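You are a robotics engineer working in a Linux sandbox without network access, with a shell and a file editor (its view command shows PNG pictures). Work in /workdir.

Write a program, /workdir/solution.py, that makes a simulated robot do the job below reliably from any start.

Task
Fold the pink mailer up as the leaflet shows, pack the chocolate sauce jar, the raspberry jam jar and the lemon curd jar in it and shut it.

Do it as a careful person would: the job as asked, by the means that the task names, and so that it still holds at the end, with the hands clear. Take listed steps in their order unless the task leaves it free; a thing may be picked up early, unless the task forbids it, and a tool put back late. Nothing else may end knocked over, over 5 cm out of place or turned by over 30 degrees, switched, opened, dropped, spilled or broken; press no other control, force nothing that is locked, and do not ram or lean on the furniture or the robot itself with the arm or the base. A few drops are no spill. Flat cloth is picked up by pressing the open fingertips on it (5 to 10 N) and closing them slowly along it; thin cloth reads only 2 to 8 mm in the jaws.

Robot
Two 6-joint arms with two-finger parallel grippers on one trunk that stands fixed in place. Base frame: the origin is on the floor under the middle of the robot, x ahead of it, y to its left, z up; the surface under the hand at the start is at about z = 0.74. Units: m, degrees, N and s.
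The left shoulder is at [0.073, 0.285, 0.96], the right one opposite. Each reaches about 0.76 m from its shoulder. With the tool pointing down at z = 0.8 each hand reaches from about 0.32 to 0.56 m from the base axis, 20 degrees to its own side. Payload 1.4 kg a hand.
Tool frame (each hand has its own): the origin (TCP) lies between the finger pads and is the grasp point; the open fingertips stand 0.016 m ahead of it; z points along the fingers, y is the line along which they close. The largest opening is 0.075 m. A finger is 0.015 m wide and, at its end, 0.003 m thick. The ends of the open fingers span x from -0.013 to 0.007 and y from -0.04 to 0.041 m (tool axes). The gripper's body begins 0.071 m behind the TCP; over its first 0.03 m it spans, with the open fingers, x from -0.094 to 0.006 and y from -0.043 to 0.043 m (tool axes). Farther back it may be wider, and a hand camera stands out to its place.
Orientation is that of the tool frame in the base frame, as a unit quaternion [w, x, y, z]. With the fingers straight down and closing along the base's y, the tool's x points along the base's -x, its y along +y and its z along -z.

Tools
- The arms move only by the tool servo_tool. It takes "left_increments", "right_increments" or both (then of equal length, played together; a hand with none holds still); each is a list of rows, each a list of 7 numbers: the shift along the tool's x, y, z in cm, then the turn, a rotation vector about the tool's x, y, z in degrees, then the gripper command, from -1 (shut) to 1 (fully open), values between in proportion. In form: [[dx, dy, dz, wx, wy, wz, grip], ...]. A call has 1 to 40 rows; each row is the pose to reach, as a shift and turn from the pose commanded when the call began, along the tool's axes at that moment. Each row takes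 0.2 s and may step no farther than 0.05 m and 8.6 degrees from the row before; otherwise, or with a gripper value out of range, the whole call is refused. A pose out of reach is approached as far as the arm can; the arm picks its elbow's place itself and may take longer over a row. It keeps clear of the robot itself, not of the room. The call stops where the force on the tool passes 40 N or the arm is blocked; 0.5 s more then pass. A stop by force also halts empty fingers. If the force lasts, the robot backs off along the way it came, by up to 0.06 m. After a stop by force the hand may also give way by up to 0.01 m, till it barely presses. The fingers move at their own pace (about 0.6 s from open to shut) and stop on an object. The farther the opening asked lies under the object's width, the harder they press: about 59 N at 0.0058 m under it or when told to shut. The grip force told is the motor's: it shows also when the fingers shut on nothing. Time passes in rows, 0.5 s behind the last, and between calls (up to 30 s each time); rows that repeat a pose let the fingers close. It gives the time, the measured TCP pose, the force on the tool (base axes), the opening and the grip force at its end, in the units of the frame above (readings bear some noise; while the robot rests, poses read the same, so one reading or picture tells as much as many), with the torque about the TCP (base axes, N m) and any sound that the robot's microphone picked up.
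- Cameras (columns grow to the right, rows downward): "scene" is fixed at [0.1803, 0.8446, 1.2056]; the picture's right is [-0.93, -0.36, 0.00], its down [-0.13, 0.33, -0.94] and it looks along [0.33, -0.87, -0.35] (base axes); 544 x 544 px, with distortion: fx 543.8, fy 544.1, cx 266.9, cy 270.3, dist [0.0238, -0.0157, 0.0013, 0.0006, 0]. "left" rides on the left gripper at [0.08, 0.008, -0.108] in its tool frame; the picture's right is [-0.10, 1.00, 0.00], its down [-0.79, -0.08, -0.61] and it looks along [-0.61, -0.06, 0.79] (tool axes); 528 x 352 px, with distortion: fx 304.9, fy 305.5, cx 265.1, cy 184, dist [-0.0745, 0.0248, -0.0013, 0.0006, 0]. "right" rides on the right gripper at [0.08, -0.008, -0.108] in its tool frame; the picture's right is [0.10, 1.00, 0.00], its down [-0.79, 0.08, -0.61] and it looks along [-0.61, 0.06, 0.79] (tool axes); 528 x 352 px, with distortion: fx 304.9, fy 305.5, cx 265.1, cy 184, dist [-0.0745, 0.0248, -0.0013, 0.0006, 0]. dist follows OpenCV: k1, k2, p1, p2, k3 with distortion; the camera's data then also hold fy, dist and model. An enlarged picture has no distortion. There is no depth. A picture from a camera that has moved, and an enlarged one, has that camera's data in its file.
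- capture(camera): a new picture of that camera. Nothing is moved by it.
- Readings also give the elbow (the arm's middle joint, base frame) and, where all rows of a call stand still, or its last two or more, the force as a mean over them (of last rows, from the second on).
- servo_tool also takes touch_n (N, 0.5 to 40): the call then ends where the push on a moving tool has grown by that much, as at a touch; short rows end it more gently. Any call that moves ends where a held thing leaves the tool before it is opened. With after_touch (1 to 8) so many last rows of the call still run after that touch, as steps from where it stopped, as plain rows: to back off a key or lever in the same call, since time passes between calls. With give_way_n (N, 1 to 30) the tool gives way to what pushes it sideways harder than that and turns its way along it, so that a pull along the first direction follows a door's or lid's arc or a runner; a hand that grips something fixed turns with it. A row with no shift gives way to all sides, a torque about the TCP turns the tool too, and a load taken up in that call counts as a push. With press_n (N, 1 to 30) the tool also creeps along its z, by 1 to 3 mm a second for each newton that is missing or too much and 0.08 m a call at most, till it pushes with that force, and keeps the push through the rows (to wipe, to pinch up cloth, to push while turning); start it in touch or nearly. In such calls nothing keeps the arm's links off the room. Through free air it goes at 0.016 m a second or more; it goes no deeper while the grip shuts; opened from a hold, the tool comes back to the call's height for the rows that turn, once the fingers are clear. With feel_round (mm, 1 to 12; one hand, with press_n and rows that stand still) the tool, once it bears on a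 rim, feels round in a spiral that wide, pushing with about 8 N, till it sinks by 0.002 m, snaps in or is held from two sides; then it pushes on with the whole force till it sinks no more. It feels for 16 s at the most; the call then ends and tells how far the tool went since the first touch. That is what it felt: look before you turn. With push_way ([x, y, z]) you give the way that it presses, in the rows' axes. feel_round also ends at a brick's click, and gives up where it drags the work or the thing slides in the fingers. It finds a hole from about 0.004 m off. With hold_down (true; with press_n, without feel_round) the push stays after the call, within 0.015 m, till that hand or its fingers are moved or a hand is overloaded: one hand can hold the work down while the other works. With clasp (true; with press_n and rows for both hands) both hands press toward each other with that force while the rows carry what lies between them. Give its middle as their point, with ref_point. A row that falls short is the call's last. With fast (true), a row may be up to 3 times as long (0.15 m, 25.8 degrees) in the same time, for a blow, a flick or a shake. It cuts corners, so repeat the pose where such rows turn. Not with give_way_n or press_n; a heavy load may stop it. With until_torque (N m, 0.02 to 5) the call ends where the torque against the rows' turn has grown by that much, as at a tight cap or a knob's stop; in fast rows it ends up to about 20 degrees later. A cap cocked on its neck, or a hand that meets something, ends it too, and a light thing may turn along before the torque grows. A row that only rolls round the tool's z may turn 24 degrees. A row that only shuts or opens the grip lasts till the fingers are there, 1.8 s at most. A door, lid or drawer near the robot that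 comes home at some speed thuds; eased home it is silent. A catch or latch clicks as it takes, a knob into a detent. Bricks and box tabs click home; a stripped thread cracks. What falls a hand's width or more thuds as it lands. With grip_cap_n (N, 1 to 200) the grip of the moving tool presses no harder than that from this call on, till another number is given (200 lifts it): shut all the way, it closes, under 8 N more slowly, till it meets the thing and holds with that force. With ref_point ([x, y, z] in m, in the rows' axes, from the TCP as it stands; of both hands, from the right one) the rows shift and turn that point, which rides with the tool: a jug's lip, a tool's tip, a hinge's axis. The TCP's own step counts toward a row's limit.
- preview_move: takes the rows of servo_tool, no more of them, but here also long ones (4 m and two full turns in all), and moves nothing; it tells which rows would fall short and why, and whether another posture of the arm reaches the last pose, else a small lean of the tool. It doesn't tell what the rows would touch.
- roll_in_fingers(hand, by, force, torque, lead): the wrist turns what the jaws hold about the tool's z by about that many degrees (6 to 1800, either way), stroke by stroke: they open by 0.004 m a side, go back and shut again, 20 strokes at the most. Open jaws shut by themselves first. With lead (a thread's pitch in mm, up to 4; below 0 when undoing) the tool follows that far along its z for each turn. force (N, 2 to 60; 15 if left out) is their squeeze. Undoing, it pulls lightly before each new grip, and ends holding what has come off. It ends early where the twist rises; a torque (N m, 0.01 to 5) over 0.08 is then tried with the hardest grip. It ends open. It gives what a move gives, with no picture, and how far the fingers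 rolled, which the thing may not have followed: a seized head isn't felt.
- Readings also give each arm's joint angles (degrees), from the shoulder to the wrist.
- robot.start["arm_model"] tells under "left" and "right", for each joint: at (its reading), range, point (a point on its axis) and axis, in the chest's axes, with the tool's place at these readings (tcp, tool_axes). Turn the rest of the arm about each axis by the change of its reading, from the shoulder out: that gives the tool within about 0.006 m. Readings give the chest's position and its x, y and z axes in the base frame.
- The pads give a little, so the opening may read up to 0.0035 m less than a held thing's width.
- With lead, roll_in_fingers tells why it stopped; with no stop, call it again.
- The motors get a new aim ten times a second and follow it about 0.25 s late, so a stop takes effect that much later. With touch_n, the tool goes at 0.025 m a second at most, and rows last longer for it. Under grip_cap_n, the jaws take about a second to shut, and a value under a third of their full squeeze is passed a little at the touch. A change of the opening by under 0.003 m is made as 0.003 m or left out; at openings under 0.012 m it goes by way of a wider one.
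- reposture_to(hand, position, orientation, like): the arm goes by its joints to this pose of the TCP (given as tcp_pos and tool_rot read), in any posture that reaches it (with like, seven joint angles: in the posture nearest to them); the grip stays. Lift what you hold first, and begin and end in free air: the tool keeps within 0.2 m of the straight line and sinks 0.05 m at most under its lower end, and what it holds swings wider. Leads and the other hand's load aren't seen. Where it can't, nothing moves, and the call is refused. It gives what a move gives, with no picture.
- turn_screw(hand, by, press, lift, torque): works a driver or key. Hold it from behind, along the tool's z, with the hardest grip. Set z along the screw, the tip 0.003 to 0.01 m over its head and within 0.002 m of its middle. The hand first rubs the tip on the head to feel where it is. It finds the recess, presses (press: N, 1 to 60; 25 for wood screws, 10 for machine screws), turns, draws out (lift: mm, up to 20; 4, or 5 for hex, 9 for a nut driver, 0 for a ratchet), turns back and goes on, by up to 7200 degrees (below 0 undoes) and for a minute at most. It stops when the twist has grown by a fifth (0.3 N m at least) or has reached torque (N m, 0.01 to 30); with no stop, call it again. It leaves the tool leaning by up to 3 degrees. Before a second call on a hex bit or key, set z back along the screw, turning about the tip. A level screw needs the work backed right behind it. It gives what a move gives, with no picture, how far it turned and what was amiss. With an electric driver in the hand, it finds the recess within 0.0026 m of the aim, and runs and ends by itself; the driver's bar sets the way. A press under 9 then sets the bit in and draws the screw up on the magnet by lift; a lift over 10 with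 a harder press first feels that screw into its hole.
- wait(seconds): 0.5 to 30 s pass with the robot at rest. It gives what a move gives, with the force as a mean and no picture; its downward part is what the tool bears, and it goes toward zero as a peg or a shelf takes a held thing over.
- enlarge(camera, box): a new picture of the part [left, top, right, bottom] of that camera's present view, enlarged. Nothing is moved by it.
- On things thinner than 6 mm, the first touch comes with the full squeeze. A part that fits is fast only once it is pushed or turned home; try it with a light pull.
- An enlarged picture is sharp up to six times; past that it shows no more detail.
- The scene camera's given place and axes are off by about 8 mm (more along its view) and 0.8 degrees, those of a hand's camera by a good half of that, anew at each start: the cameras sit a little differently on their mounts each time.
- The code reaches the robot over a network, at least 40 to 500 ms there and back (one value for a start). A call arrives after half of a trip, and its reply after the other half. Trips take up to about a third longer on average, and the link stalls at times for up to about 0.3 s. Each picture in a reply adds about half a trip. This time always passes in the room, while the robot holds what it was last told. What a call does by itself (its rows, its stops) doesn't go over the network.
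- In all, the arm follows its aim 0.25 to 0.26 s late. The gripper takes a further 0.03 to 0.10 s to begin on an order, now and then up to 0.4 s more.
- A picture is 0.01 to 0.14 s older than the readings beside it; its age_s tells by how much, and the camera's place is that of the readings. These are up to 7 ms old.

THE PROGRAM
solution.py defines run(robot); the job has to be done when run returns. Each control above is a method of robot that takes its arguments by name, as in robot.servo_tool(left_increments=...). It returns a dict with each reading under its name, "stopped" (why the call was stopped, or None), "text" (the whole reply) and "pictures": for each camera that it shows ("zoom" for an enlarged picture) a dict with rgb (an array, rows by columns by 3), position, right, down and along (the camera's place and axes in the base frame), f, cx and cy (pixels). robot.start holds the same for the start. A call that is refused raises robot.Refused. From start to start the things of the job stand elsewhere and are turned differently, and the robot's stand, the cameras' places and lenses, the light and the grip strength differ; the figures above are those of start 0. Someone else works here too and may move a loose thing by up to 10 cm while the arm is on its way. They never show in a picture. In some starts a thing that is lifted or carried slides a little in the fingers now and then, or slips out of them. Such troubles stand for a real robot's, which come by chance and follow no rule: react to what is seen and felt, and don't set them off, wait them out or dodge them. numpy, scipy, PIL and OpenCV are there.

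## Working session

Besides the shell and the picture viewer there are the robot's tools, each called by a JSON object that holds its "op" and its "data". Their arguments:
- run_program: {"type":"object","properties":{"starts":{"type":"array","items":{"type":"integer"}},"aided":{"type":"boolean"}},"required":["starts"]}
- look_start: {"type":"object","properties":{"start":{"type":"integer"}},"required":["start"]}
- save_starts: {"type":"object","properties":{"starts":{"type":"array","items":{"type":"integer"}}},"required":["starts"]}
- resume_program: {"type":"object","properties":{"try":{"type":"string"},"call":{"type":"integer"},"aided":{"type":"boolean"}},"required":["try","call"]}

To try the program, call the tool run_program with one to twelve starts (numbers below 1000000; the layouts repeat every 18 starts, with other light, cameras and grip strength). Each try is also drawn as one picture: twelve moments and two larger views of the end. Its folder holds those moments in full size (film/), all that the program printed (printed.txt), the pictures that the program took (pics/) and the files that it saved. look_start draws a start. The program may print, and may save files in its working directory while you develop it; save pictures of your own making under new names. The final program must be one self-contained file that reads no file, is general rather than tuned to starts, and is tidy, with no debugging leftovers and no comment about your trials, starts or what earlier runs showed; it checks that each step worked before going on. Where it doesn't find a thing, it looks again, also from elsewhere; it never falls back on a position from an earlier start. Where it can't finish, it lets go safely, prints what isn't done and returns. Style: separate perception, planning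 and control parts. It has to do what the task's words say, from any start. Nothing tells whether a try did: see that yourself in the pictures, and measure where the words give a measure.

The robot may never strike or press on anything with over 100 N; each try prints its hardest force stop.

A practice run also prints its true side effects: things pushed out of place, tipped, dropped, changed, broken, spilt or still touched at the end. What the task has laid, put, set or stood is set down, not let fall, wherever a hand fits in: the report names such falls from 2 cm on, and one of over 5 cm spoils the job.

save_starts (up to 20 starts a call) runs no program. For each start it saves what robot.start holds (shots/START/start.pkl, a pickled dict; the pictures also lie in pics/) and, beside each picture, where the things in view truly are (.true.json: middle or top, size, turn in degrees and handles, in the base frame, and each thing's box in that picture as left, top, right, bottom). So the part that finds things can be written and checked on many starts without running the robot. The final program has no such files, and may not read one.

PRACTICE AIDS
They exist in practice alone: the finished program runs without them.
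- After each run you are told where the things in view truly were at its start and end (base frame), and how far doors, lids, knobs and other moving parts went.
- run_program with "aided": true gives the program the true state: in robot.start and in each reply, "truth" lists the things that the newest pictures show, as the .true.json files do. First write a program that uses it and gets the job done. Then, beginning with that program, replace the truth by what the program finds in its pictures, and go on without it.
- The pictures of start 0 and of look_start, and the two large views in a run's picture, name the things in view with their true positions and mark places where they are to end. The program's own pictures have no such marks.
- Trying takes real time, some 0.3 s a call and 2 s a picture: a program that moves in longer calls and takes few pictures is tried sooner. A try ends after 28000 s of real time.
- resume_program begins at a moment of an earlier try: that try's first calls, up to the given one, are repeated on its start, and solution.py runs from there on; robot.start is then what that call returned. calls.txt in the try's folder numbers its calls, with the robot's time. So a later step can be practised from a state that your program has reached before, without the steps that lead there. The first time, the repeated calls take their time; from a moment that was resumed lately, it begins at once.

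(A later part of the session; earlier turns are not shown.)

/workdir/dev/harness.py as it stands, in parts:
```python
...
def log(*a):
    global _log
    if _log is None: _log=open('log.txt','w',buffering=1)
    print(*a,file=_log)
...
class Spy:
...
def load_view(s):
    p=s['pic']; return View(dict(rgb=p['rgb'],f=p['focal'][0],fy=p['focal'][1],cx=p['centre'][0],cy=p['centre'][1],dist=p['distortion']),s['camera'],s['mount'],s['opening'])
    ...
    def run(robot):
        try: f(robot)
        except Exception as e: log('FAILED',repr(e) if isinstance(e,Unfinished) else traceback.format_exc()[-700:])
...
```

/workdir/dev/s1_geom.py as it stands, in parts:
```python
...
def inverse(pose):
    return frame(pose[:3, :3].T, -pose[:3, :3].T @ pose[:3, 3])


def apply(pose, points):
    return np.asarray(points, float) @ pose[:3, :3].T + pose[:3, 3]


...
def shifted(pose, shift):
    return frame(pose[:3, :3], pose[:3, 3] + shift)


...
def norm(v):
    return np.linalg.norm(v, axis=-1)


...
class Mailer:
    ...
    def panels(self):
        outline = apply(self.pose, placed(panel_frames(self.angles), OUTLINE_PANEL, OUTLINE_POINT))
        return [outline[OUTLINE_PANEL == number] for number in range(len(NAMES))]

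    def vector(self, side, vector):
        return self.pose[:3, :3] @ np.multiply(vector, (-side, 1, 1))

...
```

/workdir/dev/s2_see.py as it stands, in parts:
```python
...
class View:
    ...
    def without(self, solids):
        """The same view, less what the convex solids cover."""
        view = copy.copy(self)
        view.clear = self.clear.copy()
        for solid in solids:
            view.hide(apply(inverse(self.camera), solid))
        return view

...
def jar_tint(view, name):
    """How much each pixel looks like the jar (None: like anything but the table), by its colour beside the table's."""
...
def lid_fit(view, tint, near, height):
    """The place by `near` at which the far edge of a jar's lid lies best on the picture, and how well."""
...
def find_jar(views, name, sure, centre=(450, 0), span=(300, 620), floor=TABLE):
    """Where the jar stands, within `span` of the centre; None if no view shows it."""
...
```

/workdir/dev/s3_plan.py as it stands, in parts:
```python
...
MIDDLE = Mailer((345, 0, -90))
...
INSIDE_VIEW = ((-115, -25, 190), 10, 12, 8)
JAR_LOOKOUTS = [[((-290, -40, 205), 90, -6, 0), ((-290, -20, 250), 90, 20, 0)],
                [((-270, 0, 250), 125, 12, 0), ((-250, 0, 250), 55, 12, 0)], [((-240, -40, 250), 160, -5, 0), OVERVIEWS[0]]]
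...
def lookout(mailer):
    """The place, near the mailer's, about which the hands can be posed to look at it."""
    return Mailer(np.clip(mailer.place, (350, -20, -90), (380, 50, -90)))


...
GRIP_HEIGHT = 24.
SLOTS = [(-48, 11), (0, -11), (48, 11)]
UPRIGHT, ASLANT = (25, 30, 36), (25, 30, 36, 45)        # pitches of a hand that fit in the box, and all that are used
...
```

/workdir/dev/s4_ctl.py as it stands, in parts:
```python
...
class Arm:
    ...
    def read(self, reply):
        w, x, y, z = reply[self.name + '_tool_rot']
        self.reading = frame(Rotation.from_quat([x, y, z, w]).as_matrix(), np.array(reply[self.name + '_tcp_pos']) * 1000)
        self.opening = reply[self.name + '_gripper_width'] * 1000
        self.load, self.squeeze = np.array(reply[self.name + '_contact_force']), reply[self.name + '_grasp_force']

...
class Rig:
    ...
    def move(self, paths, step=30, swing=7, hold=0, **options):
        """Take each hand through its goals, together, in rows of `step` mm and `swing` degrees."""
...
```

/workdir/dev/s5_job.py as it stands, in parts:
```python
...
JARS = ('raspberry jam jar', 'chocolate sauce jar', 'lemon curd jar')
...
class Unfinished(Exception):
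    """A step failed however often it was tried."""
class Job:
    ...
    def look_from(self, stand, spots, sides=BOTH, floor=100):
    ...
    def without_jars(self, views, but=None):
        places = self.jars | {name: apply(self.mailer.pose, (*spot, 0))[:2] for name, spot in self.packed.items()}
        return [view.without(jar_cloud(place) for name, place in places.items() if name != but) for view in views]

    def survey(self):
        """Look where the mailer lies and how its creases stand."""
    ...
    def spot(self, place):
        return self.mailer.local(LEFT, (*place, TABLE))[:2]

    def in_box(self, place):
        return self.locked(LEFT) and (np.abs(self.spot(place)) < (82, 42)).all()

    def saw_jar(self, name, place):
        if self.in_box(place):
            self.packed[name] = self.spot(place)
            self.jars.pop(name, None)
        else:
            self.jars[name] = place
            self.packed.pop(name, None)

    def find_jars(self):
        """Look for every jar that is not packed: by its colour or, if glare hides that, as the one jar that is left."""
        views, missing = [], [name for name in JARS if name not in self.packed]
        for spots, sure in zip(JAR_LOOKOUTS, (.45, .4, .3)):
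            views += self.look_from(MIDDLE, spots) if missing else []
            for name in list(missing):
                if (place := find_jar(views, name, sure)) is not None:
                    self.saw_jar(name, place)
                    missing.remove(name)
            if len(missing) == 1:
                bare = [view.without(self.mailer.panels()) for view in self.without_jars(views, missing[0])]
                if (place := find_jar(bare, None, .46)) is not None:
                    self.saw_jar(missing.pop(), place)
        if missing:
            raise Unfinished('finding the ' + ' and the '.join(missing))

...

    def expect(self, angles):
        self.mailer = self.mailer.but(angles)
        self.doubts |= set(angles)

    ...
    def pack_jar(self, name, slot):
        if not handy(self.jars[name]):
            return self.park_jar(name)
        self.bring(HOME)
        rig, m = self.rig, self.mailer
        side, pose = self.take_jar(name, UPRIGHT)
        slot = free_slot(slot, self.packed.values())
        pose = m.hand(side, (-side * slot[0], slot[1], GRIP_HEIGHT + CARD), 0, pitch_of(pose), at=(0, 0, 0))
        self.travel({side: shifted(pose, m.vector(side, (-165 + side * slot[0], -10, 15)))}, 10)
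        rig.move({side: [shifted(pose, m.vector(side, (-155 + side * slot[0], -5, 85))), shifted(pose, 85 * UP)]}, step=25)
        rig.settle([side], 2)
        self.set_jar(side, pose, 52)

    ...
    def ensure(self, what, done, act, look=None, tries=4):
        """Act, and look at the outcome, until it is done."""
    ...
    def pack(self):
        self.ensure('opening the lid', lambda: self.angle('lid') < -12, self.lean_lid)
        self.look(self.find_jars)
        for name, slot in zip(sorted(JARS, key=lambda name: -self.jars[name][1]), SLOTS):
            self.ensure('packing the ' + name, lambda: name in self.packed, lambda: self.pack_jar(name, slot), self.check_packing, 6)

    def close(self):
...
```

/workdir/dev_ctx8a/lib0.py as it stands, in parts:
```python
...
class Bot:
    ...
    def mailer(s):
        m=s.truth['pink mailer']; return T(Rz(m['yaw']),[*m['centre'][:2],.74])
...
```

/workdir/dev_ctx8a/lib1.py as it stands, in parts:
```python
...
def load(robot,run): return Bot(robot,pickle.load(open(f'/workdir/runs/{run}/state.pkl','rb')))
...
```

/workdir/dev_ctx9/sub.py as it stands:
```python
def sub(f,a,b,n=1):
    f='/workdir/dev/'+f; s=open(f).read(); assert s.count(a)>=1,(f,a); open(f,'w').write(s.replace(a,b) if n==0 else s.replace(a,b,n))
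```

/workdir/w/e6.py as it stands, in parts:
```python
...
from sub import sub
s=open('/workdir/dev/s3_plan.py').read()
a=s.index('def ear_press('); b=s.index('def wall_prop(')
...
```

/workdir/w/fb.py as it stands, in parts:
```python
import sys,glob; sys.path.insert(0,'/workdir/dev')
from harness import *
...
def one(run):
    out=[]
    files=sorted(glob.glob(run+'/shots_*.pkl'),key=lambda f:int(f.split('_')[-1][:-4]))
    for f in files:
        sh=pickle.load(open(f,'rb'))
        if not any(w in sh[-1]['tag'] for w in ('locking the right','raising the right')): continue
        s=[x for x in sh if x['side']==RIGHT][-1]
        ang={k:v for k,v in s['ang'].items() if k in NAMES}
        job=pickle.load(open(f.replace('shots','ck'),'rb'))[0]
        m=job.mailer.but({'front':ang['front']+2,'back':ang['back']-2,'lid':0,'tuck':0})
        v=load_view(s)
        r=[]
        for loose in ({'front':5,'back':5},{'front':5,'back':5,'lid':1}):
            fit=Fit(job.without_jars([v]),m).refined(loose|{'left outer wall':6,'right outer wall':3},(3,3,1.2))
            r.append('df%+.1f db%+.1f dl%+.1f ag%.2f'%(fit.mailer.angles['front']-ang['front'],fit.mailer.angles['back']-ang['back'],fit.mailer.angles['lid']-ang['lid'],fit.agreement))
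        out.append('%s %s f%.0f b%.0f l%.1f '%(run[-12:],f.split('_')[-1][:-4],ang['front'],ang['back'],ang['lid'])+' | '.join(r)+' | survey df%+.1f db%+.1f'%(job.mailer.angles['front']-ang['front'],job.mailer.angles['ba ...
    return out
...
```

{"op": "run_program", "data": {"starts": [245,246,248,249], "aided": true}}

```text
start 245: the program ran to its end; ended at 1448 s after 980 calls; force stops 0; side effects: none; picture: runs/093_start245/film.png
truly, at the start (base frame, m): pink mailer middle [0.348, 0.031, 0.741], turned -81.0 degrees; chocolate sauce jar middle [0.43, -0.247, 0.759], turned -38.0 degrees; pink mailer inside top [0.352, 0.032, 0.743], turned -81.0 degrees; raspberry jam jar middle [0.458, 0.316, 0.759], turned -17.0 degrees; lemon curd jar middle [0.513, -0.184, 0.759], turned 174.0 degrees; pink mailer left front ear middle [0.243, 0.141, 0.741], turned to -0.0 degrees (shut 90.0, open 0.0); pink mailer front wall middle [0.262, 0.018, 0.741], turned to 0.0 degrees (shut 90.0, open 0.0); pink mailer left outer wall middle [0.327, 0.165, 0.741], turned to -0.0 degrees (shut 90.0, open 0.0); pink mailer left wall top middle [0.322, 0.199, 0.741], turned to 0.0 degrees (shut 90.0, open 0.0); pink mailer left inner wall middle [0.316, 0.233, 0.741], turned to 0.0 degrees (shut 90.0, open 0.0); pink mailer left back ear middle [0.414, 0.169, 0.741], turned to 0.0 degrees (shut 90.0, open 0.0); pink mailer back wall middle [0.436, 0.045, 0.741], turned to -0.0 degrees (shut 90.0, open 0.0); pink mailer right front ear middle [0.283, -0.106, 0.741], turned to -0.0 degrees (shut 90.0, open 0.0); pink mailer right outer wall middle [0.37, -0.102, 0.741], turned to -0.0 degrees (shut 90.0, open 0.0); pink mailer right wall top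 middle [0.375, -0.136, 0.741], turned to 0.0 degrees (shut 90.0, open 0.0); pink mailer right back ear middle [0.454, -0.078, 0.741], turned to 0.0 degrees (shut 90.0, open 0.0)
truly, at the end (base frame, m): pink mailer left wall top middle [0.369, 0.139, 0.805], turned to 90.3 degrees (shut 90.0, open 0.0); pink mailer left outer wall middle [0.369, 0.143, 0.773], turned to 89.6 degrees (shut 90.0, open 0.0); pink mailer left lid wing middle [0.369, 0.129, 0.779], turned to 96.0 degrees (shut 90.0, open 0.0); pink mailer left inner wall middle [0.369, 0.136, 0.773], turned to 89.1 degrees (shut 90.0, open 0.0); pink mailer right wall top middle [0.347, -0.06, 0.805], turned to 88.7 degrees (shut 90.0, open 0.0); pink mailer lid middle [0.358, 0.04, 0.802], turned to 91.2 degrees (shut 90.0, open 0.0); pink mailer right outer wall middle [0.347, -0.063, 0.773], turned to 89.6 degrees (shut 90.0, open 0.0); pink mailer right inner wall middle [0.347, -0.056, 0.774], turned to 90.7 degrees (shut 90.0, open 0.0); pink mailer front wall middle [0.301, 0.046, 0.773], turned to 89.2 degrees (shut 90.0, open 0.0); pink mailer right lid wing middle [0.349, -0.048, 0.779], turned to 98.6 degrees (shut 90.0, open 0.0); pink mailer tuck flap middle [0.304, 0.046, 0.772], turned to 88.4 degrees (shut 90.0, open 0.0); pink mailer back wall middle [0.414, 0.034, 0.773], turned to 91.2 degrees (shut 90.0, open 0.0); mailer leaflet middle [0.75, 0.279, 0.873], turned -91.0 degrees
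truly, parts that move: pink mailer left front ear turns from 90 (shut) to 0 (open) degrees: -0 at the start, -9.5 to 171.4 on the way, 89.5 at the end; pink mailer front wall turns from 90 (shut) to 0 (open) degrees: 0 at the start, 0 to 142.6 on the way, 89.2 at the end; pink mailer left outer wall turns from 90 (shut) to 0 (open) degrees: -0 at the start, -0.1 to 90.4 on the way, 89.6 at the end; pink mailer left wall top turns from 90 (shut) to 0 (open) degrees: 0 at the start, -1.7 to 98.2 on the way, 90.3 at the end; pink mailer left inner wall turns from 90 (shut) to 0 (open) degrees: 0 at the start, -1.4 to 109.7 on the way, 89.1 at the end; pink mailer left back ear turns from 90 (shut) to 0 (open) degrees: 0 at the start, -18.9 to 172 on the way, 89.5 at the end; pink mailer back wall turns from 90 (shut) to 0 (open) degrees: -0 at the start, -0.1 to 145.6 on the way, 91.2 at the end; pink mailer right front ear turns from 90 (shut) to 0 (open) degrees: -0 at the start, -9.5 to 166.8 on the way, 89.5 at the end

start 246: the program ran to its end; ended at 1467 s after 980 calls; force stops 1, the hardest at 40 N; side effects: none; picture: runs/093_start246/film.png
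truly, at the start (base frame, m): pink mailer middle [0.374, -0.079, 0.741], turned -67.0 degrees; chocolate sauce jar middle [0.552, -0.286, 0.759], turned 89.0 degrees; pink mailer inside top [0.377, -0.078, 0.743], turned -67.0 degrees; raspberry jam jar middle [0.473, 0.301, 0.759], turned -76.0 degrees; lemon curd jar middle [0.482, -0.317, 0.759], turned -104.0 degrees; pink mailer left wall top middle [0.308, 0.077, 0.741], turned to 0.0 degrees (shut 90.0, open 0.0); pink mailer left inner wall middle [0.295, 0.109, 0.741], turned to 0.0 degrees (shut 90.0, open 0.0); pink mailer left outer wall middle [0.322, 0.045, 0.741], turned to -0.0 degrees (shut 90.0, open 0.0); pink mailer left back ear middle [0.406, 0.069, 0.741], turned to 0.0 degrees (shut 90.0, open 0.0); pink mailer left front ear middle [0.246, 0.003, 0.741], turned to -0.0 degrees (shut 90.0, open 0.0); pink mailer left lid wing middle [0.491, 0.094, 0.741], turned to 0.0 degrees (shut 90.0, open 0.0); pink mailer back wall middle [0.455, -0.046, 0.741], turned to -0.0 degrees (shut 90.0, open 0.0); pink mailer front wall middle [0.293, -0.113, 0.741], turned to 0.0 degrees (shut 90.0, open 0.0); pink mailer lid middle [0.535, -0.012, 0.741], turned to -0.0 degrees (shut 90.0, open 0.0); pink mailer tuck flap middle [0.611, 0.019, 0.741], turned to -0.0 degrees (shut 90.0, open 0.0); pink mailer right front ear middle [0.342, -0.228, 0.741], turned to -0.0 degrees (shut 90.0, open 0.0)
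truly, at the end (base frame, m): pink mailer left wall top middle [0.365, 0.133, 0.804], turned to 90.7 degrees (shut 90.0, open 0.0); pink mailer left outer wall middle [0.365, 0.136, 0.773], turned to 89.6 degrees (shut 90.0, open 0.0); pink mailer left lid wing middle [0.365, 0.122, 0.779], turned to 95.6 degrees (shut 90.0, open 0.0); pink mailer left inner wall middle [0.365, 0.129, 0.773], turned to 88.7 degrees (shut 90.0, open 0.0); pink mailer right wall top middle [0.354, -0.068, 0.805], turned to 90.1 degrees (shut 90.0, open 0.0); pink mailer lid middle [0.36, 0.032, 0.802], turned to 91.2 degrees (shut 90.0, open 0.0); pink mailer right outer wall middle [0.354, -0.071, 0.773], turned to 89.6 degrees (shut 90.0, open 0.0); pink mailer right inner wall middle [0.354, -0.064, 0.774], turned to 89.2 degrees (shut 90.0, open 0.0); pink mailer right lid wing middle [0.355, -0.057, 0.779], turned to 95.6 degrees (shut 90.0, open 0.0); pink mailer front wall middle [0.303, 0.036, 0.773], turned to 89.2 degrees (shut 90.0, open 0.0); pink mailer tuck flap middle [0.306, 0.036, 0.772], turned to 88.4 degrees (shut 90.0, open 0.0); pink mailer back wall middle [0.415, 0.029, 0.773], turned to 91.2 degrees (shut 90.0, open 0.0); mailer leaflet middle [0.756, 0.3, 0.873], turned -78.0 degrees
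truly, parts that move: pink mailer left wall top turns from 90 (shut) to 0 (open) degrees: 0 at the start, -1.8 to 98.9 on the way, 90.7 at the end; pink mailer left inner wall turns from 90 (shut) to 0 (open) degrees: 0 at the start, -1.7 to 106.8 on the way, 88.7 at the end; pink mailer left outer wall turns from 90 (shut) to 0 (open) degrees: -0 at the start, -2 to 90.5 on the way, 89.6 at the end; pink mailer left back ear turns from 90 (shut) to 0 (open) degrees: 0 at the start, -18.5 to 172 on the way, 89.5 at the end; pink mailer left front ear turns from 90 (shut) to 0 (open) degrees: -0 at the start, -10 to 171.9 on the way, 89.5 at the end; pink mailer left lid wing turns from 90 (shut) to 0 (open) degrees: 0 at the start, 0 to 172 on the way, 95.6 at the end; pink mailer back wall turns from 90 (shut) to 0 (open) degrees: -0 at the start, -0.2 to 145.2 on the way, 91.2 at the end; pink mailer front wall turns from 90 (shut) to 0 (open) degrees: 0 at the start, 0 to 143 on the way, 89.2 at the end
lifting the front wall: stopped in row 2 (right hand): the force on the tool passed its limit at 40 N (the readings are from after the stop); the commanded pose is now the measured one

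start 248: the program ran to its end; ended at 1865 s after 965 calls; force stops 0; side effects: none; picture: runs/093_start248/film.png
truly, at the start (base frame, m): pink mailer middle [0.387, 0.033, 0.741], turned -104.0 degrees; chocolate sauce jar middle [0.583, -0.331, 0.759], turned 115.0 degrees; pink mailer inside top [0.391, 0.032, 0.743], turned -104.0 degrees; raspberry jam jar middle [0.507, 0.206, 0.759], turned 16.0 degrees; lemon curd jar middle [0.492, -0.293, 0.759], turned 2.0 degrees; pink mailer left front ear middle [0.332, 0.175, 0.741], turned to -0.0 degrees (shut 90.0, open 0.0); pink mailer front wall middle [0.302, 0.054, 0.741], turned to 0.0 degrees (shut 90.0, open 0.0); pink mailer left outer wall middle [0.419, 0.164, 0.741], turned to -0.0 degrees (shut 90.0, open 0.0); pink mailer left wall top middle [0.427, 0.198, 0.741], turned to 0.0 degrees (shut 90.0, open 0.0); pink mailer left inner wall middle [0.435, 0.232, 0.741], turned to 0.0 degrees (shut 90.0, open 0.0); pink mailer left back ear middle [0.501, 0.134, 0.741], turned to 0.0 degrees (shut 90.0, open 0.0); pink mailer back wall middle [0.473, 0.012, 0.741], turned to -0.0 degrees (shut 90.0, open 0.0); pink mailer right front ear middle [0.274, -0.068, 0.741], turned to -0.0 degrees (shut 90.0, open 0.0); pink mailer right outer wall middle [0.356, -0.098, 0.741], turned to -0.0 degrees (shut 90.0, open 0.0); pink mailer right wall top middle [0.348, -0.132, 0.741], turned to 0.0 degrees (shut 90.0, open 0.0); pink mailer left lid wing middle [0.584, 0.104, 0.741], turned to 0.0 degrees (shut 90.0, open 0.0)
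truly, at the end (base frame, m): raspberry jam jar middle [0.38, 0.175, 0.759], turned -97.0 degrees; pink mailer left wall top middle [0.382, 0.143, 0.804], turned to 90.6 degrees (shut 90.0, open 0.0); pink mailer left outer wall middle [0.382, 0.146, 0.773], turned to 89.6 degrees (shut 90.0, open 0.0); pink mailer left lid wing middle [0.382, 0.131, 0.779], turned to 98.7 degrees (shut 90.0, open 0.0); pink mailer left inner wall middle [0.382, 0.139, 0.773], turned to 88.7 degrees (shut 90.0, open 0.0); pink mailer right wall top middle [0.369, -0.057, 0.805], turned to 90.1 degrees (shut 90.0, open 0.0); pink mailer right outer wall middle [0.369, -0.061, 0.773], turned to 89.6 degrees (shut 90.0, open 0.0); pink mailer lid middle [0.376, 0.042, 0.802], turned to 91.2 degrees (shut 90.0, open 0.0); pink mailer right inner wall middle [0.37, -0.054, 0.774], turned to 89.2 degrees (shut 90.0, open 0.0); pink mailer right lid wing middle [0.371, -0.045, 0.779], turned to 100.2 degrees (shut 90.0, open 0.0); pink mailer front wall middle [0.319, 0.046, 0.773], turned to 89.2 degrees (shut 90.0, open 0.0); pink mailer tuck flap middle [0.322, 0.046, 0.772], turned to 88.4 degrees (shut 90.0, open 0.0); pink mailer back wall middle [0.431, 0.039, 0.773], turned to 91.2 degrees (shut 90.0, open 0.0); mailer leaflet middle [0.72, 0.309, 0.873], turned -71.0 degrees
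truly, parts that move: pink mailer left front ear turns from 90 (shut) to 0 (open) degrees: -0 at the start, -8.6 to 166.7 on the way, 89.5 at the end; pink mailer front wall turns from 90 (shut) to 0 (open) degrees: 0 at the start, 0 to 142.4 on the way, 89.2 at the end; pink mailer left outer wall turns from 90 (shut) to 0 (open) degrees: -0 at the start, -0.2 to 90.5 on the way, 89.6 at the end; pink mailer left wall top turns from 90 (shut) to 0 (open) degrees: 0 at the start, -1.7 to 98.6 on the way, 90.6 at the end; pink mailer left inner wall turns from 90 (shut) to 0 (open) degrees: 0 at the start, -1.6 to 111.4 on the way, 88.7 at the end; pink mailer left back ear turns from 90 (shut) to 0 (open) degrees: 0 at the start, -16.9 to 172 on the way, 89.5 at the end; pink mailer back wall turns from 90 (shut) to 0 (open) degrees: -0 at the start, -0.1 to 144.4 on the way, 91.2 at the end; pink mailer right front ear turns from 90 (shut) to 0 (open) degrees: -0 at the start, -8.6 to 171.5 on the way, 89.5 at the end

start 249: the program ran to its end; ended at 1383 s after 917 calls; force stops 1, the hardest at 40 N; side effects: none; picture: runs/093_start249/film.png
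truly, at the start (base frame, m): pink mailer middle [0.298, -0.132, 0.741], turned -78.0 degrees; chocolate sauce jar middle [0.478, -0.273, 0.759], turned -43.0 degrees; pink mailer inside top [0.302, -0.131, 0.743], turned -78.0 degrees; raspberry jam jar middle [0.485, 0.124, 0.759], turned -174.0 degrees; lemon curd jar middle [0.496, -0.522, 0.759], turned 85.0 degrees; pink mailer left outer wall middle [0.269, 0.0, 0.741], turned to -0.0 degrees (shut 90.0, open 0.0); pink mailer left wall top middle [0.261, 0.034, 0.741], turned to 0.0 degrees (shut 90.0, open 0.0); pink mailer left inner wall middle [0.254, 0.067, 0.741], turned to 0.0 degrees (shut 90.0, open 0.0); pink mailer left back ear middle [0.356, 0.009, 0.741], turned to 0.0 degrees (shut 90.0, open 0.0); pink mailer left front ear middle [0.186, -0.029, 0.741], turned to -0.0 degrees (shut 90.0, open 0.0); pink mailer right inner wall middle [0.342, -0.331, 0.741], turned to 0.0 degrees (shut 90.0, open 0.0); pink mailer right wall top middle [0.334, -0.298, 0.741], turned to 0.0 degrees (shut 90.0, open 0.0); pink mailer back wall middle [0.384, -0.113, 0.741], turned to -0.0 degrees (shut 90.0, open 0.0); pink mailer right outer wall middle [0.327, -0.264, 0.741], turned to -0.0 degrees (shut 90.0, open 0.0); pink mailer front wall middle [0.212, -0.151, 0.741], turned to 0.0 degrees (shut 90.0, open 0.0); pink mailer left lid wing middle [0.444, 0.018, 0.741], turned to 0.0 degrees (shut 90.0, open 0.0)
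truly, at the end (base frame, m): pink mailer left wall top middle [0.361, 0.147, 0.804], turned to 90.5 degrees (shut 90.0, open 0.0); pink mailer left outer wall middle [0.361, 0.15, 0.773], turned to 89.6 degrees (shut 90.0, open 0.0); pink mailer left lid wing middle [0.362, 0.136, 0.779], turned to 97.7 degrees (shut 90.0, open 0.0); pink mailer left inner wall middle [0.361, 0.143, 0.773], turned to 88.8 degrees (shut 90.0, open 0.0); pink mailer right wall top middle [0.359, -0.054, 0.805], turned to 88.5 degrees (shut 90.0, open 0.0); pink mailer lid middle [0.36, 0.047, 0.802], turned to 91.2 degrees (shut 90.0, open 0.0); pink mailer right outer wall middle [0.359, -0.057, 0.773], turned to 89.6 degrees (shut 90.0, open 0.0); pink mailer right inner wall middle [0.359, -0.05, 0.774], turned to 90.8 degrees (shut 90.0, open 0.0); pink mailer right lid wing middle [0.36, -0.042, 0.779], turned to 98.1 degrees (shut 90.0, open 0.0); pink mailer front wall middle [0.303, 0.047, 0.773], turned to 89.2 degrees (shut 90.0, open 0.0); pink mailer tuck flap middle [0.306, 0.047, 0.772], turned to 88.4 degrees (shut 90.0, open 0.0); pink mailer back wall middle [0.416, 0.046, 0.773], turned to 91.2 degrees (shut 90.0, open 0.0); mailer leaflet middle [0.703, 0.306, 0.873], turned -89.0 degrees
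truly, parts that move: pink mailer left outer wall turns from 90 (shut) to 0 (open) degrees: -0 at the start, -0.6 to 90.4 on the way, 89.6 at the end; pink mailer left wall top turns from 90 (shut) to 0 (open) degrees: 0 at the start, -2.3 to 99.1 on the way, 90.5 at the end; pink mailer left inner wall turns from 90 (shut) to 0 (open) degrees: 0 at the start, -1.4 to 108 on the way, 88.8 at the end; pink mailer left back ear turns from 90 (shut) to 0 (open) degrees: 0 at the start, -18.2 to 171.5 on the way, 89.5 at the end; pink mailer left front ear turns from 90 (shut) to 0 (open) degrees: -0 at the start, -9.5 to 171.1 on the way, 89.5 at the end; pink mailer right inner wall turns from 90 (shut) to 0 (open) degrees: 0 at the start, -0.3 to 110.8 on the way, 90.8 at the end; pink mailer right wall top turns from 90 (shut) to 0 (open) degrees: 0 at the start, -0.4 to 97.9 on the way, 88.5 at the end; pink mailer back wall turns from 90 (shut) to 0 (open) degrees: -0 at the start, -0 to 145.2 on the way, 91.2 at the end
lifting the front wall: stopped in row 2 (right hand): the force on the tool passed its limit at 40 N (the readings are from after the stop); the commanded pose is now the measured one
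packing the raspberry jam jar: the raspberry jam jar seems to have been moved
```

```bash
cd /workdir; awk '/opening the lid t=/{f=1} /folding the left wing t=/{if(f)exit} f' runs/093_start248/log.txt | grep -vE "survey" | cut -c1-200; for k in 245 246 248 249; do echo "## $k"; grep -E " ears .*: f|click|STOP" runs/093_start$k/log.txt | sed -E 's/ l \[.*\)//' | cut -c1-100; done
```

```text
== CK 674 opening the lid t=1316.7 (352 35 -89) lid:-20
   error [-1.4 -0.4 -0.9] lfe+4 lbe+12 rfe+8 rbe+12
   jar raspberry jam jar 0.54 [451. 380.]
   jar chocolate sauce jar 0.49 [ 567. -337.]
   jar lemon curd jar 0.67 [ 443. -341.]
-- packing the raspberry jam jar 5
   close look 0.49 [2. 0.]
#688 took raspberry jam jar l [-344  102   22] miss [-1  1  2] w42.6/27 F [ 0 -1  2] (352 35 -89) lid:-20
#697 lowered l [-45  12  50] miss [ -3  -1 -13] w42.6/27 F [-2 -1 14] (366 -50 -84) lid:-19
#698 lowered l [-45  13  49] miss [ -3  -2 -18] w42.6/27 F [-4 -2 18] (367 -50 -84) lid:-19
   jar raspberry jam jar 0.00 None
   jar chocolate sauce jar 0.53 [ 568. -335.]
   jar lemon curd jar 0.67 [ 442. -342.]
== CK 720 packing the raspberry jam jar t=1406.9 (367 -50 -84) lid:-19
   error [-2.   0.  -0.4] lfe+7 lbe-33 rbe-12
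   jars choc [ 568. -335.] lemo [ 442. -342.] rasp in [-48.  11.] | true rasp [363.4  79.2] t0 choc [ 568.7 -331.6] t0 lemo [ 440.7 -337.3] t0
-- packing the chocolate sauce jar 5
-- moving the mailer 6
   glance 0.65 0.99 1242 [-1.1  0.1  0.1]
#726 pinched front wall r [-51 -56  34] miss [0 0 1] w2.3/58 F [0 0 1] (368 -50 -84) lid:-19
== CK 738 moving the mailer t=1441.1 (352 43 -90) lid:-18
   error [-0.8 -0.3 -0.7] lfe+8 lbe-30 liw+4 rbe-9
   close look 0.39 [ 3. -1.]
#745 took chocolate sauce jar r [-378  221   26] miss [ 1 -1 -2] w42.6/28 F [0 1 2] (352 43 -90) lid:-18
#751 lowered r [  1 -11  39] miss [-1  0 -2] w42.6/28 F [ 0 -1 -1] (352 43 -90) lid:-18
#752 lowered r [  1 -10  32] miss [-1 -1 -1] w42.6/28 F [0 0 0] (352 43 -90) lid:-18
#753 lowered r [  1 -10  31] miss [-1 -1 -7] w42.6/29 F [-1 -1  3] (352 43 -90) lid:-18
   jar raspberry jam jar 0.00 None
   jar chocolate sauce jar 0.64 [343.5  39.5]
   jar lemon curd jar 0.66 [ 442. -342.]
== CK 775 packing the chocolate sauce jar t=1513.9 (352 43 -90) lid:-18
   error [-1.1 -0.7 -0.9] lfe+8 lbe-29 rbe-5
   jars lemo [ 442. -342.] rasp in [-48.  11.] choc in [  0. -11.] | true rasp [362.9 169.2] t0 choc [343.6  44.1] t0 lemo [ 440.7 -337.3] t0
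-- packing the lemon curd jar 5
   close look 0.55 [-4. -1.]
#781 took lemon curd jar r [-384   94   23] miss [0 1 1] w42.6/27 F [ 0 -1  0] (352 43 -90) lid:-18
#790 lowered r [-47  13  41] miss [-1 -2 -4] w42.6/27 F [ 0 -1  0] (352 43 -90) lid:-18
#791 lowered r [-47  12  35] miss [-1 -1 -4] w42.6/27 F [0 0 0] (352 43 -90) lid:-18
#792 lowered r [-47  13  29] miss [-1 -2 -5] w42.6/27 F [-1  0  1] (353 42 -90) lid:-18
   jar raspberry jam jar 0.00 None
   jar lemon curd jar 0.75 [367.5 -10.8]
   jar chocolate sauce jar 0.61 [346.5  48.2]
== CK 806 packing the lemon curd jar t=1573.5 (356 41 -88) lid:-18
   error [-1.1 -0.  -0.8] lfe+8 lbe-28 rbe-4
   jars rasp in [-48.  11.] choc in [  0. -11.] lemo in [48. 11.] | true rasp [362.9 169.2] t0 choc [347.6  42.1] t0 lemo [367.9  -5.7] t0
-- folding the left wing 3
   glance 0.73 0.92 341 [1.2 0.5 0.5]
#812 pinched tuck r [-48  96 187] miss [1 6 0] w2.3/58 F [0 1 2] (367 42 -88) lid:-14 tuck:18
#818 sweep l [-132   69  111] miss [-1  5  3] w0.0/44 F [-1  3 -3] (365 41 -88) lW:24 lid:-13 tuck:14
#820 sweep l [-117   50  126] miss [ 1 -1 -1] w0.0/44 F [-2  1 -2] (365 41 -88) lW:56 lid:-13 tuck:14
#822 sweep l [-90  47 132] miss [-1 -6 -4] w0.0/44 F [-2  0 -1] (365 41 -88) lW:102 lid:-13 tuck:14
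#824 sweep l [-64  50 126] miss [-2  0 -2] w0.0/44 F [-2 -4  1] (365 41 -88) lW:146 lid:-13 tuck:14
#826 sweep l [-61  65 108] miss [8 6 8] w0.0/44 F [-1 -4  0] (367 42 -89) lW:172 lid:-13 tuck:14
#828 sweep l [-54  68 114] miss [0 3 2] w0.0/45 F [ 0 -4  0] (369 43 -89) lW:172 lid:-12 tuck:14
#829 sprung l [-103   42  127] miss [-1  1  0] w0.0/44 F [ 0 -2  0] (369 43 -89) lW:99 lid:-12 tuck:14
## 245
#242 STOP stopped in row 9 (right hand): the held thing left the tool; the commanded pose is now the
#569 ears +0.0: f91.8 b87.6 front:92 low:31 back:88 row:44
#580 ears +1.0: f89.9 b87.1 front:90 low:31 back:88 row:44
#620  > heard: click, click
#669  > heard: click, click
## 246
#190 STOP stopped in row 2 (right hand): the force on the tool passed its limit at 40 N (the reading
#573 ears +0.0: f91.7 b87.2 low:31 back:88 front:91 row:44
#583 ears +1.2: f88.9 b89.1 low:31 back:89 front:89 row:44
#612  > heard: click, click
#660  > heard: click, click
#959 STOP stopped in row 4 (left hand): the held thing left the tool; the commanded pose is now the 
## 248
#160 STOP stopped in row 9 (right hand): the held thing left the tool; the commanded pose is now the
#539 ears +0.0: f87.7 b87.9 front:88 low:32 lbe:98 back:88 row:45
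#566  > heard: click, click
#614  > heard: click, click
## 249
#166 STOP stopped in row 2 (right hand): the force on the tool passed its limit at 40 N (the reading
#506 ears +0.0: f90.2 b86.8 low:31 back:87 row:43 front:90
#533  > heard: click, click
#581  > heard: click, click
```

```bash
cd /workdir && cat > w/inbox.py <<'E'
import sys,glob; sys.path.insert(0,'/workdir/dev')
from harness import *
from multiprocessing import Pool
def one(run):
    out=[]
    files=sorted(glob.glob(run+'/shots_*.pkl'),key=lambda f:int(f.split('_')[-1][:-4]))
    for f in files:
        sh=pickle.load(open(f,'rb'))
        if not sh[-1]['tag'].startswith('packing'): continue
        job,truth,ang,fr,_=pickle.load(open(f.replace('shots','ck'),'rb'))
        ins=[s for s in sh if abs(np.degrees(np.arccos(-(s['camera']@inverse(s['mount']))[2,2]))-14.4)<2.5 and s['opening']>70][-2:]
        if len(ins)<2: out.append(f+' no inside views'); continue
        views=[load_view(s) for s in ins]; r=[]
        for name in JARS:
            p=apply(fr,np.array(truth[name]['centre'])*1000)[:2]; inside=job.in_box(p)
            got=[]; s2_see.note=lambda *a: got.append(a)
            place=find_jar(views,name,0,job.mailer.place[:2],(100,100),TABLE+CARD)
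            sc=got[-1][2]
            if inside:
                sh_=max(lid_fit(v,jar_tint(v,None),p,TABLE+CARD+LID_HEIGHT)[0] for v in views)
                r.append('%s %s e%.0f s%.2f'%(name[:1],sc,-1 if place is None else norm(place-p),sh_))
            elif place is not None: r.append('%s FALSE %s in%d'%(name[:1],sc,job.in_box(place)))
        out.append(' | '.join(r))
    return run[-12:]+' '+(out[-1] if out else '')+''.join('\n      '+o for o in out[:-1] if 'FALSE' in o or 'e-1' in o or 'no ins' in o or re.search(r' 0\.[0-3]',o))
runs=[r for r in sorted(glob.glob('runs/0[789]*')) if glob.glob(r+'/shots_*') and 'packing' in open(r+'/log.txt').read()]
for o in Pool(4).map(one,runs): print(o)
E
OMP_NUM_THREADS=1 python3 w/inbox.py
```

```text
multiprocessing.pool.RemoteTraceback: 
"""
Traceback (most recent call last):
  File "/workdir/w/inbox.py", line 15, in one
    p=apply(fr,np.array(truth[name]['centre'])*1000)[:2]; inside=job.in_box(p)
                                                                 ~~~~~~~~~~^^^
  File "/workdir/dev/s5_job.py", line 123, in in_box
    return self.locked(LEFT) and (np.abs(self.spot(place)) < (82, 42)).all()
           ~~~~~~~~~~~^^^^^^
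  File "/workdir/dev/s5_job.py", line 454, in locked
    return self.clicked(side) and self.turned_in(side)
           ~~~~~~~~~~~~^^^^^^
  File "/workdir/dev/s5_job.py", line 448, in clicked
    return self.rig.clicks >= self.heard.get(side, np.inf) + 2
                              ^^^^^^^^^^
AttributeError: 'Job' object has no attribute 'heard'
"""

The above exception was the direct cause of the following exception:

Traceback (most recent call last):
  File "/workdir/w/inbox.py", line 26, in <module>
    for o in Pool(4).map(one,runs): print(o)
             ~~~~~~~~~~~^^^^^^^^^^
AttributeError: 'Job' object has no attribute 'heard'
```

```bash
cd /workdir && sed -i "s/^        ins=\[s for s/        job.heard={-1:-2,1:-2}; job.rig.clicks=0\n        ins=[s for s/" w/inbox.py && OMP_NUM_THREADS=1 python3 w/inbox.py 2>&1 | tail -50
```

```text
074_start201 r 0.74 e3 s0.24 | c 0.62 e4 s0.20 | l 0.75 e7 s0.41
      r 0.74 e3 s0.22 | c FALSE 0.25 in0
      r 0.74 e3 s0.24 | c FALSE 0.25 in0 | l 0.76 e3 s0.54
074_start211 r 0.74 e3 s0.23 | c 0.58 e3 s0.21 | l 0.72 e5 s0.47
      r 0.75 e3 s0.22 | c FALSE 0.22 in0
      r 0.74 e3 s0.24 | c FALSE 0.21 in0 | l 0.76 e2 s0.55
074_start217 r 0.73 e4 s0.24 | c 0.59 e3 s0.21 | l 0.73 e5 s0.51
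      r 0.74 e2 s0.22 | c FALSE 0.16 in0
      r 0.74 e4 s0.23 | c FALSE 0.18 in0 | l 0.76 e5 s0.55
075_start218 r 0.75 e4 s0.27 | c 0.63 e5 s0.19 | l 0.75 e7 s0.44
      c FALSE 0.21 in0
      r 0.75 e3 s0.23 | c FALSE 0.25 in0
      r 0.75 e3 s0.25 | c FALSE 0.19 in0 | l 0.76 e3 s0.53
075_start224 r 0.70 e3 s0.22 | c 0.54 e3 s0.22 | l 0.74 e4 s0.54
      r 0.73 e2 s0.22 | c FALSE 0.13 in0
075_start226 r 0.66 e10 s0.21 | c 0.56 e3 s0.18 | l 0.74 e10 s0.46
      r 0.66 e10 s0.21 | c FALSE 0.23 in1
      r 0.65 e11 s0.21 | c FALSE 0.25 in1 | l 0.74 e9 s0.56
086_start234 r 0.74 e2 s0.24 | c 0.59 e5 s0.21 | l 0.75 e7 s0.49
      r 0.74 e3 s0.22 | c FALSE 0.27 in1
      r 0.74 e3 s0.25 | c FALSE 0.24 in1 | l 0.76 e3 s0.59
086_start238 r 0.72 e3 s0.24 | c 0.57 e3 s0.19 | l 0.74 e6 s0.46
      r 0.72 e3 s0.22 | c FALSE 0.26 in1
      r 0.72 e3 s0.25 | c FALSE 0.26 in0 | l 0.76 e2 s0.57
086_start247 r 0.74 e2 s0.29 | c 0.60 e3 s0.21 | l 0.74 e9 s0.44
      r 0.74 e3 s0.23 | c FALSE 0.31 in1
      r 0.74 e2 s0.29 | c FALSE 0.20 in1 | l 0.76 e2 s0.53
086_start251 r 0.73 e3 s0.25 | c 0.62 e3 s0.19 | l 0.72 e5 s0.48
      r 0.75 e3 s0.22 | c FALSE 0.28 in0
      r 0.73 e4 s0.27 | c FALSE 0.27 in0 | l 0.76 e4 s0.57
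089_start239 r 0.73 e4 s0.26 | c 0.60 e3 s0.25 | l 0.75 e4 s0.48
      r 0.74 e3 s0.22 | c FALSE 0.17 in0
089_start241 r 0.71 e4 s0.24 | c 0.55 e5 s0.24 | l 0.74 e5 s0.49
      r 0.73 e4 s0.22 | c FALSE 0.23 in0
089_start243 r 0.74 e3 s0.25 | c 0.57 e4 s0.18 | l 0.73 e6 s0.47
      r 0.74 e3 s0.22 | c FALSE 0.24 in0
      r 0.74 e2 s0.24 | c FALSE 0.24 in0 | l 0.77 e3 s0.55
093_start245 r 0.72 e5 s0.22 | c 0.59 e5 s0.23 | l 0.75 e3 s0.53
      r 0.74 e3 s0.22 | c FALSE 0.28 in0
093_start246 r 0.69 e4 s0.23 | c 0.55 e2 s0.25 | l 0.74 e5 s0.50
      r 0.72 e3 s0.22 | c FALSE 0.25 in1
093_start248 c 0.61 e6 s0.25 | l 0.75 e5 s0.55
      c FALSE 0.21 in0
093_start249 r 0.70 e3 s0.24 | c 0.55 e3 s0.25 | l 0.75 e3 s0.51
      c FALSE 0.22 in0
      r 0.73 e2 s0.22 | c FALSE 0.28 in1
```

```bash
cd /workdir && python3 - <<'E'
import sys; sys.path.insert(0,'dev')
from sub import sub
s=open('dev/s5_job.py').read()
a=s.index("    def find_jars(self"); b=s.index("    def expect(self")
new='''    def find_jars(self, felt=None):
        """Look for every jar that is not packed: by its colour or, if glare hides that, as the one jar that is left.

        `felt` has the places in the box at which jars were felt to stand; these count for jars that are seen nowhere else.
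        """
        views, missing = [], [name for name in JARS if name not in self.packed]
        for spots, sure in zip(JAR_LOOKOUTS, (.45, .4, .33)):
            views += self.look_from(MIDDLE, spots) if missing else []
            for name in list(missing):
                if (place := find_jar(views, name, sure)) is not None:
                    self.saw_jar(name, place)
                    missing.remove(name)
            if len(missing) == 1:
                bare = [view.without(self.mailer.panels()) for view in self.without_jars(views, missing[0])]
                if (place := find_jar(bare, None, .46)) is not None:
                    self.saw_jar(missing.pop(), place)
        for name in missing:
            if name not in (felt or {}):
                raise Unfinished('finding the ' + name)
            print(f'The {name} was set down in the box, but cannot be seen there.')
            self.packed[name] = felt[name]

    def check_packing(self):
        """Look into the box for the jars that should be in it, and around it for all that are not seen there."""
        self.survey()
        views, unseen = self.look_from(lookout(self.mailer), [INSIDE_VIEW]), {}
        for name in set(JARS) - set(self.jars):
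            place = find_jar(views, name, .38, self.mailer.place[:2], (100, 100), TABLE + CARD)
            if place is not None and self.in_box(place):
                if norm(self.spot(place) - self.packed.get(name, np.inf)) > 12:
                    self.saw_jar(name, place)
            elif name in self.packed:
                unseen[name] = self.packed.pop(name)
        self.find_jars(unseen)

'''
open('dev/s5_job.py','w').write(s[:a]+new+s[b:])
sub('s5_job.py',"""        for name, slot in zip(sorted(JARS, key=lambda name: -self.jars[name][1]), SLOTS):
            self.ensure('packing the ' + name, lambda: name in self.packed, lambda: self.pack_jar(name, slot), self.check_packing, 6)
""","""        slots = list(zip(sorted(self.jars, key=lambda name: -self.jars[name][1]), SLOTS))
        self.ensure('packing the jars', lambda: len(self.packed) == len(JARS),
                    lambda: self.pack_jar(*next(slot for slot in slots if slot[0] not in self.packed)), self.check_packing, 14)
""")
sub('s5_job.py',"rig.move({side: [shifted(pose, m.vector(side, (-155 + side * slot[0], -5, 85))), shifted(pose, 85 * UP)]}, step=25)","rig.move({side: [shifted(pose, m.vector(side, (-160 + side * slot[0], -5, OVER_WALL))), shifted(pose, OVER_WALL * UP)]}, step=25)")
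sub('s3_plan.py',"SLOTS = [","OVER_WALL = 100.                        # lifted by this much, a jar clears the walls even if it has slid down in the fingers\nSLOTS = [")
E
cat dev/dry.py | head -60; python3 dev/dry.py 2>&1 | tail -30 | cut -c1-150
```

```text
"""Development only: run the job on an ideal robot, and tell how near each step comes to the limits."""
import sys; sys.path.insert(0,'/workdir/dev')
from harness import *
import coll, json, glob
class Fake:
    class Refused(Exception): pass
    def __init__(s,start):
        s.start=pickle.load(open(f'/workdir/shots/{start}/start.pkl','rb')); s.rows=[]; s.job=None
        s.things={t['name']:t for f in glob.glob(f'/workdir/shots/{start}/pics/*.true.json') for t in json.load(open(f))['things']}
        s.pose={side:Arm(side,s.start).reading for side in BOTH}; s.jaw={side:75 for side in BOTH}
    def reply(s):
        r=dict(stopped=None,text='click, click',time=0)
        for side in BOTH:
            n=part(side).strip(); x,y,z,w=Rotation.from_matrix(s.pose[side][:3,:3]).as_quat()
            jar=any(norm(s.pose[side][:2,3]-p)<12 for p in s.job.jars.values()) and s.pose[side][2,3]<TABLE+35 or s.job.rig.arms[side].laden
            r.update({n+'_tool_rot':[w,x,y,z],n+'_tcp_pos':s.pose[side][:3,3]/1000,n+'_gripper_width':max(s.jaw[side],42 if jar else 2)/1000,n+'_contact_force':[0,0,0],n+'_grasp_force':0})
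        return r
    def servo_tool(s,**k):
        base=dict(s.pose); n=len(k.get('left_increments') or k['right_increments']); assert n<=40
        for i in range(n):
            for side in BOTH:
                rows=k.get(part(side).strip()+'_increments')
                if rows:
                    p=nudge(base[side],np.array(rows[i][:6])*(10,10,10,1,1,1)); d=difference(s.pose[side],p); assert norm(d[:3])<50 and norm(d[3:])<8.6,d
                    s.pose[side]=p; s.jaw[side]=(rows[i][6]+1)*37.5
            s.rows.append((dict(s.pose),dict(s.jaw)))
        s.calls=getattr(s,'calls',0)+1
        return s.reply()
def summary(f,tag):
    rows=f.rows[::2]+f.rows[-1:]; out=[]
    for side in BOTH:
        P=[hand_points(side,p[side],j[side]) for p,j in rows]; cf=min(comfort(side,p[side]) for p,j in rows); A=np.concatenate(P)
        gd=np.maximum(A[:,0]-155,A[:,2]-855).min()
        lf=np.maximum(550+.65*(A[:,2]-740)-A[:,0],45-A[:,1]).min()
        jar=min([np.hypot(np.maximum(norm(A[:,:2]-j)-22,0),np.maximum(A[:,2]-779,0)).min() for j in f.job.jars.values()],default=99)
        out.append('jar%3d cf%3d gd%4d leaf%4d y%5d'%(jar,cf,gd,lf,(A[:,1]*-side).max()*-side))
    g=min(coll.gap(p[LEFT],p[RIGHT])[0] for p,j in rows)
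    print('%-34s'%tag,' | '.join(out),'gap',g,'rows',len(f.rows)); f.rows=[]
def dry(start):
    f=Fake(start); job=f.job=Job(f)
    s4_ctl.Arm.learn=lambda *a:None; Rig.settle=lambda *a,**k:None; Rig.look=lambda *a:None
    m=f.things['pink mailer']; job.mailer=Mailer((m['centre'][0]*1000,m['centre'][1]*1000,m['yaw']))
    job.jars={n:np.array(f.things[n]['centre'][:2])*1000 for n in JARS}
    s5_job.checkpoint=lambda job,tag:summary(f,tag)
    Job.survey=lambda s:s.look_from(lookout(s.mailer),LOOKOUTS)
    Job.find_jars=lambda s:s.look_from(MIDDLE,JAR_LOOKOUTS[0])
    Job.approach=Job.travel; s5_job.jar_stands=lambda *a:True
    def check(s):
        s.look_from(lookout(s.mailer),[INSIDE_VIEW]); s.survey()
        for n,p in list(s.jars.items()):
            q=s.mailer.local(LEFT,(*p,TABLE))[:2]
            if (abs(q)<(82,42)).all(): s.packed[n]=q; del s.jars[n]
    Job.check_packing=check
    return f,job
if __name__=='__main__':
  for st in sys.argv[1:]:
    f,job=dry(int(st)); job.rest(*BOTH); f.rows=[]
    if len(sys.argv)>2: s5_job.checkpoint=lambda *a:None
    before=dict(job.jars)
    job.ensure('making room', lambda: not job.in_the_way(), lambda: job.park_jar(job.in_the_way()[0]), job.find_jars, 6)
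```

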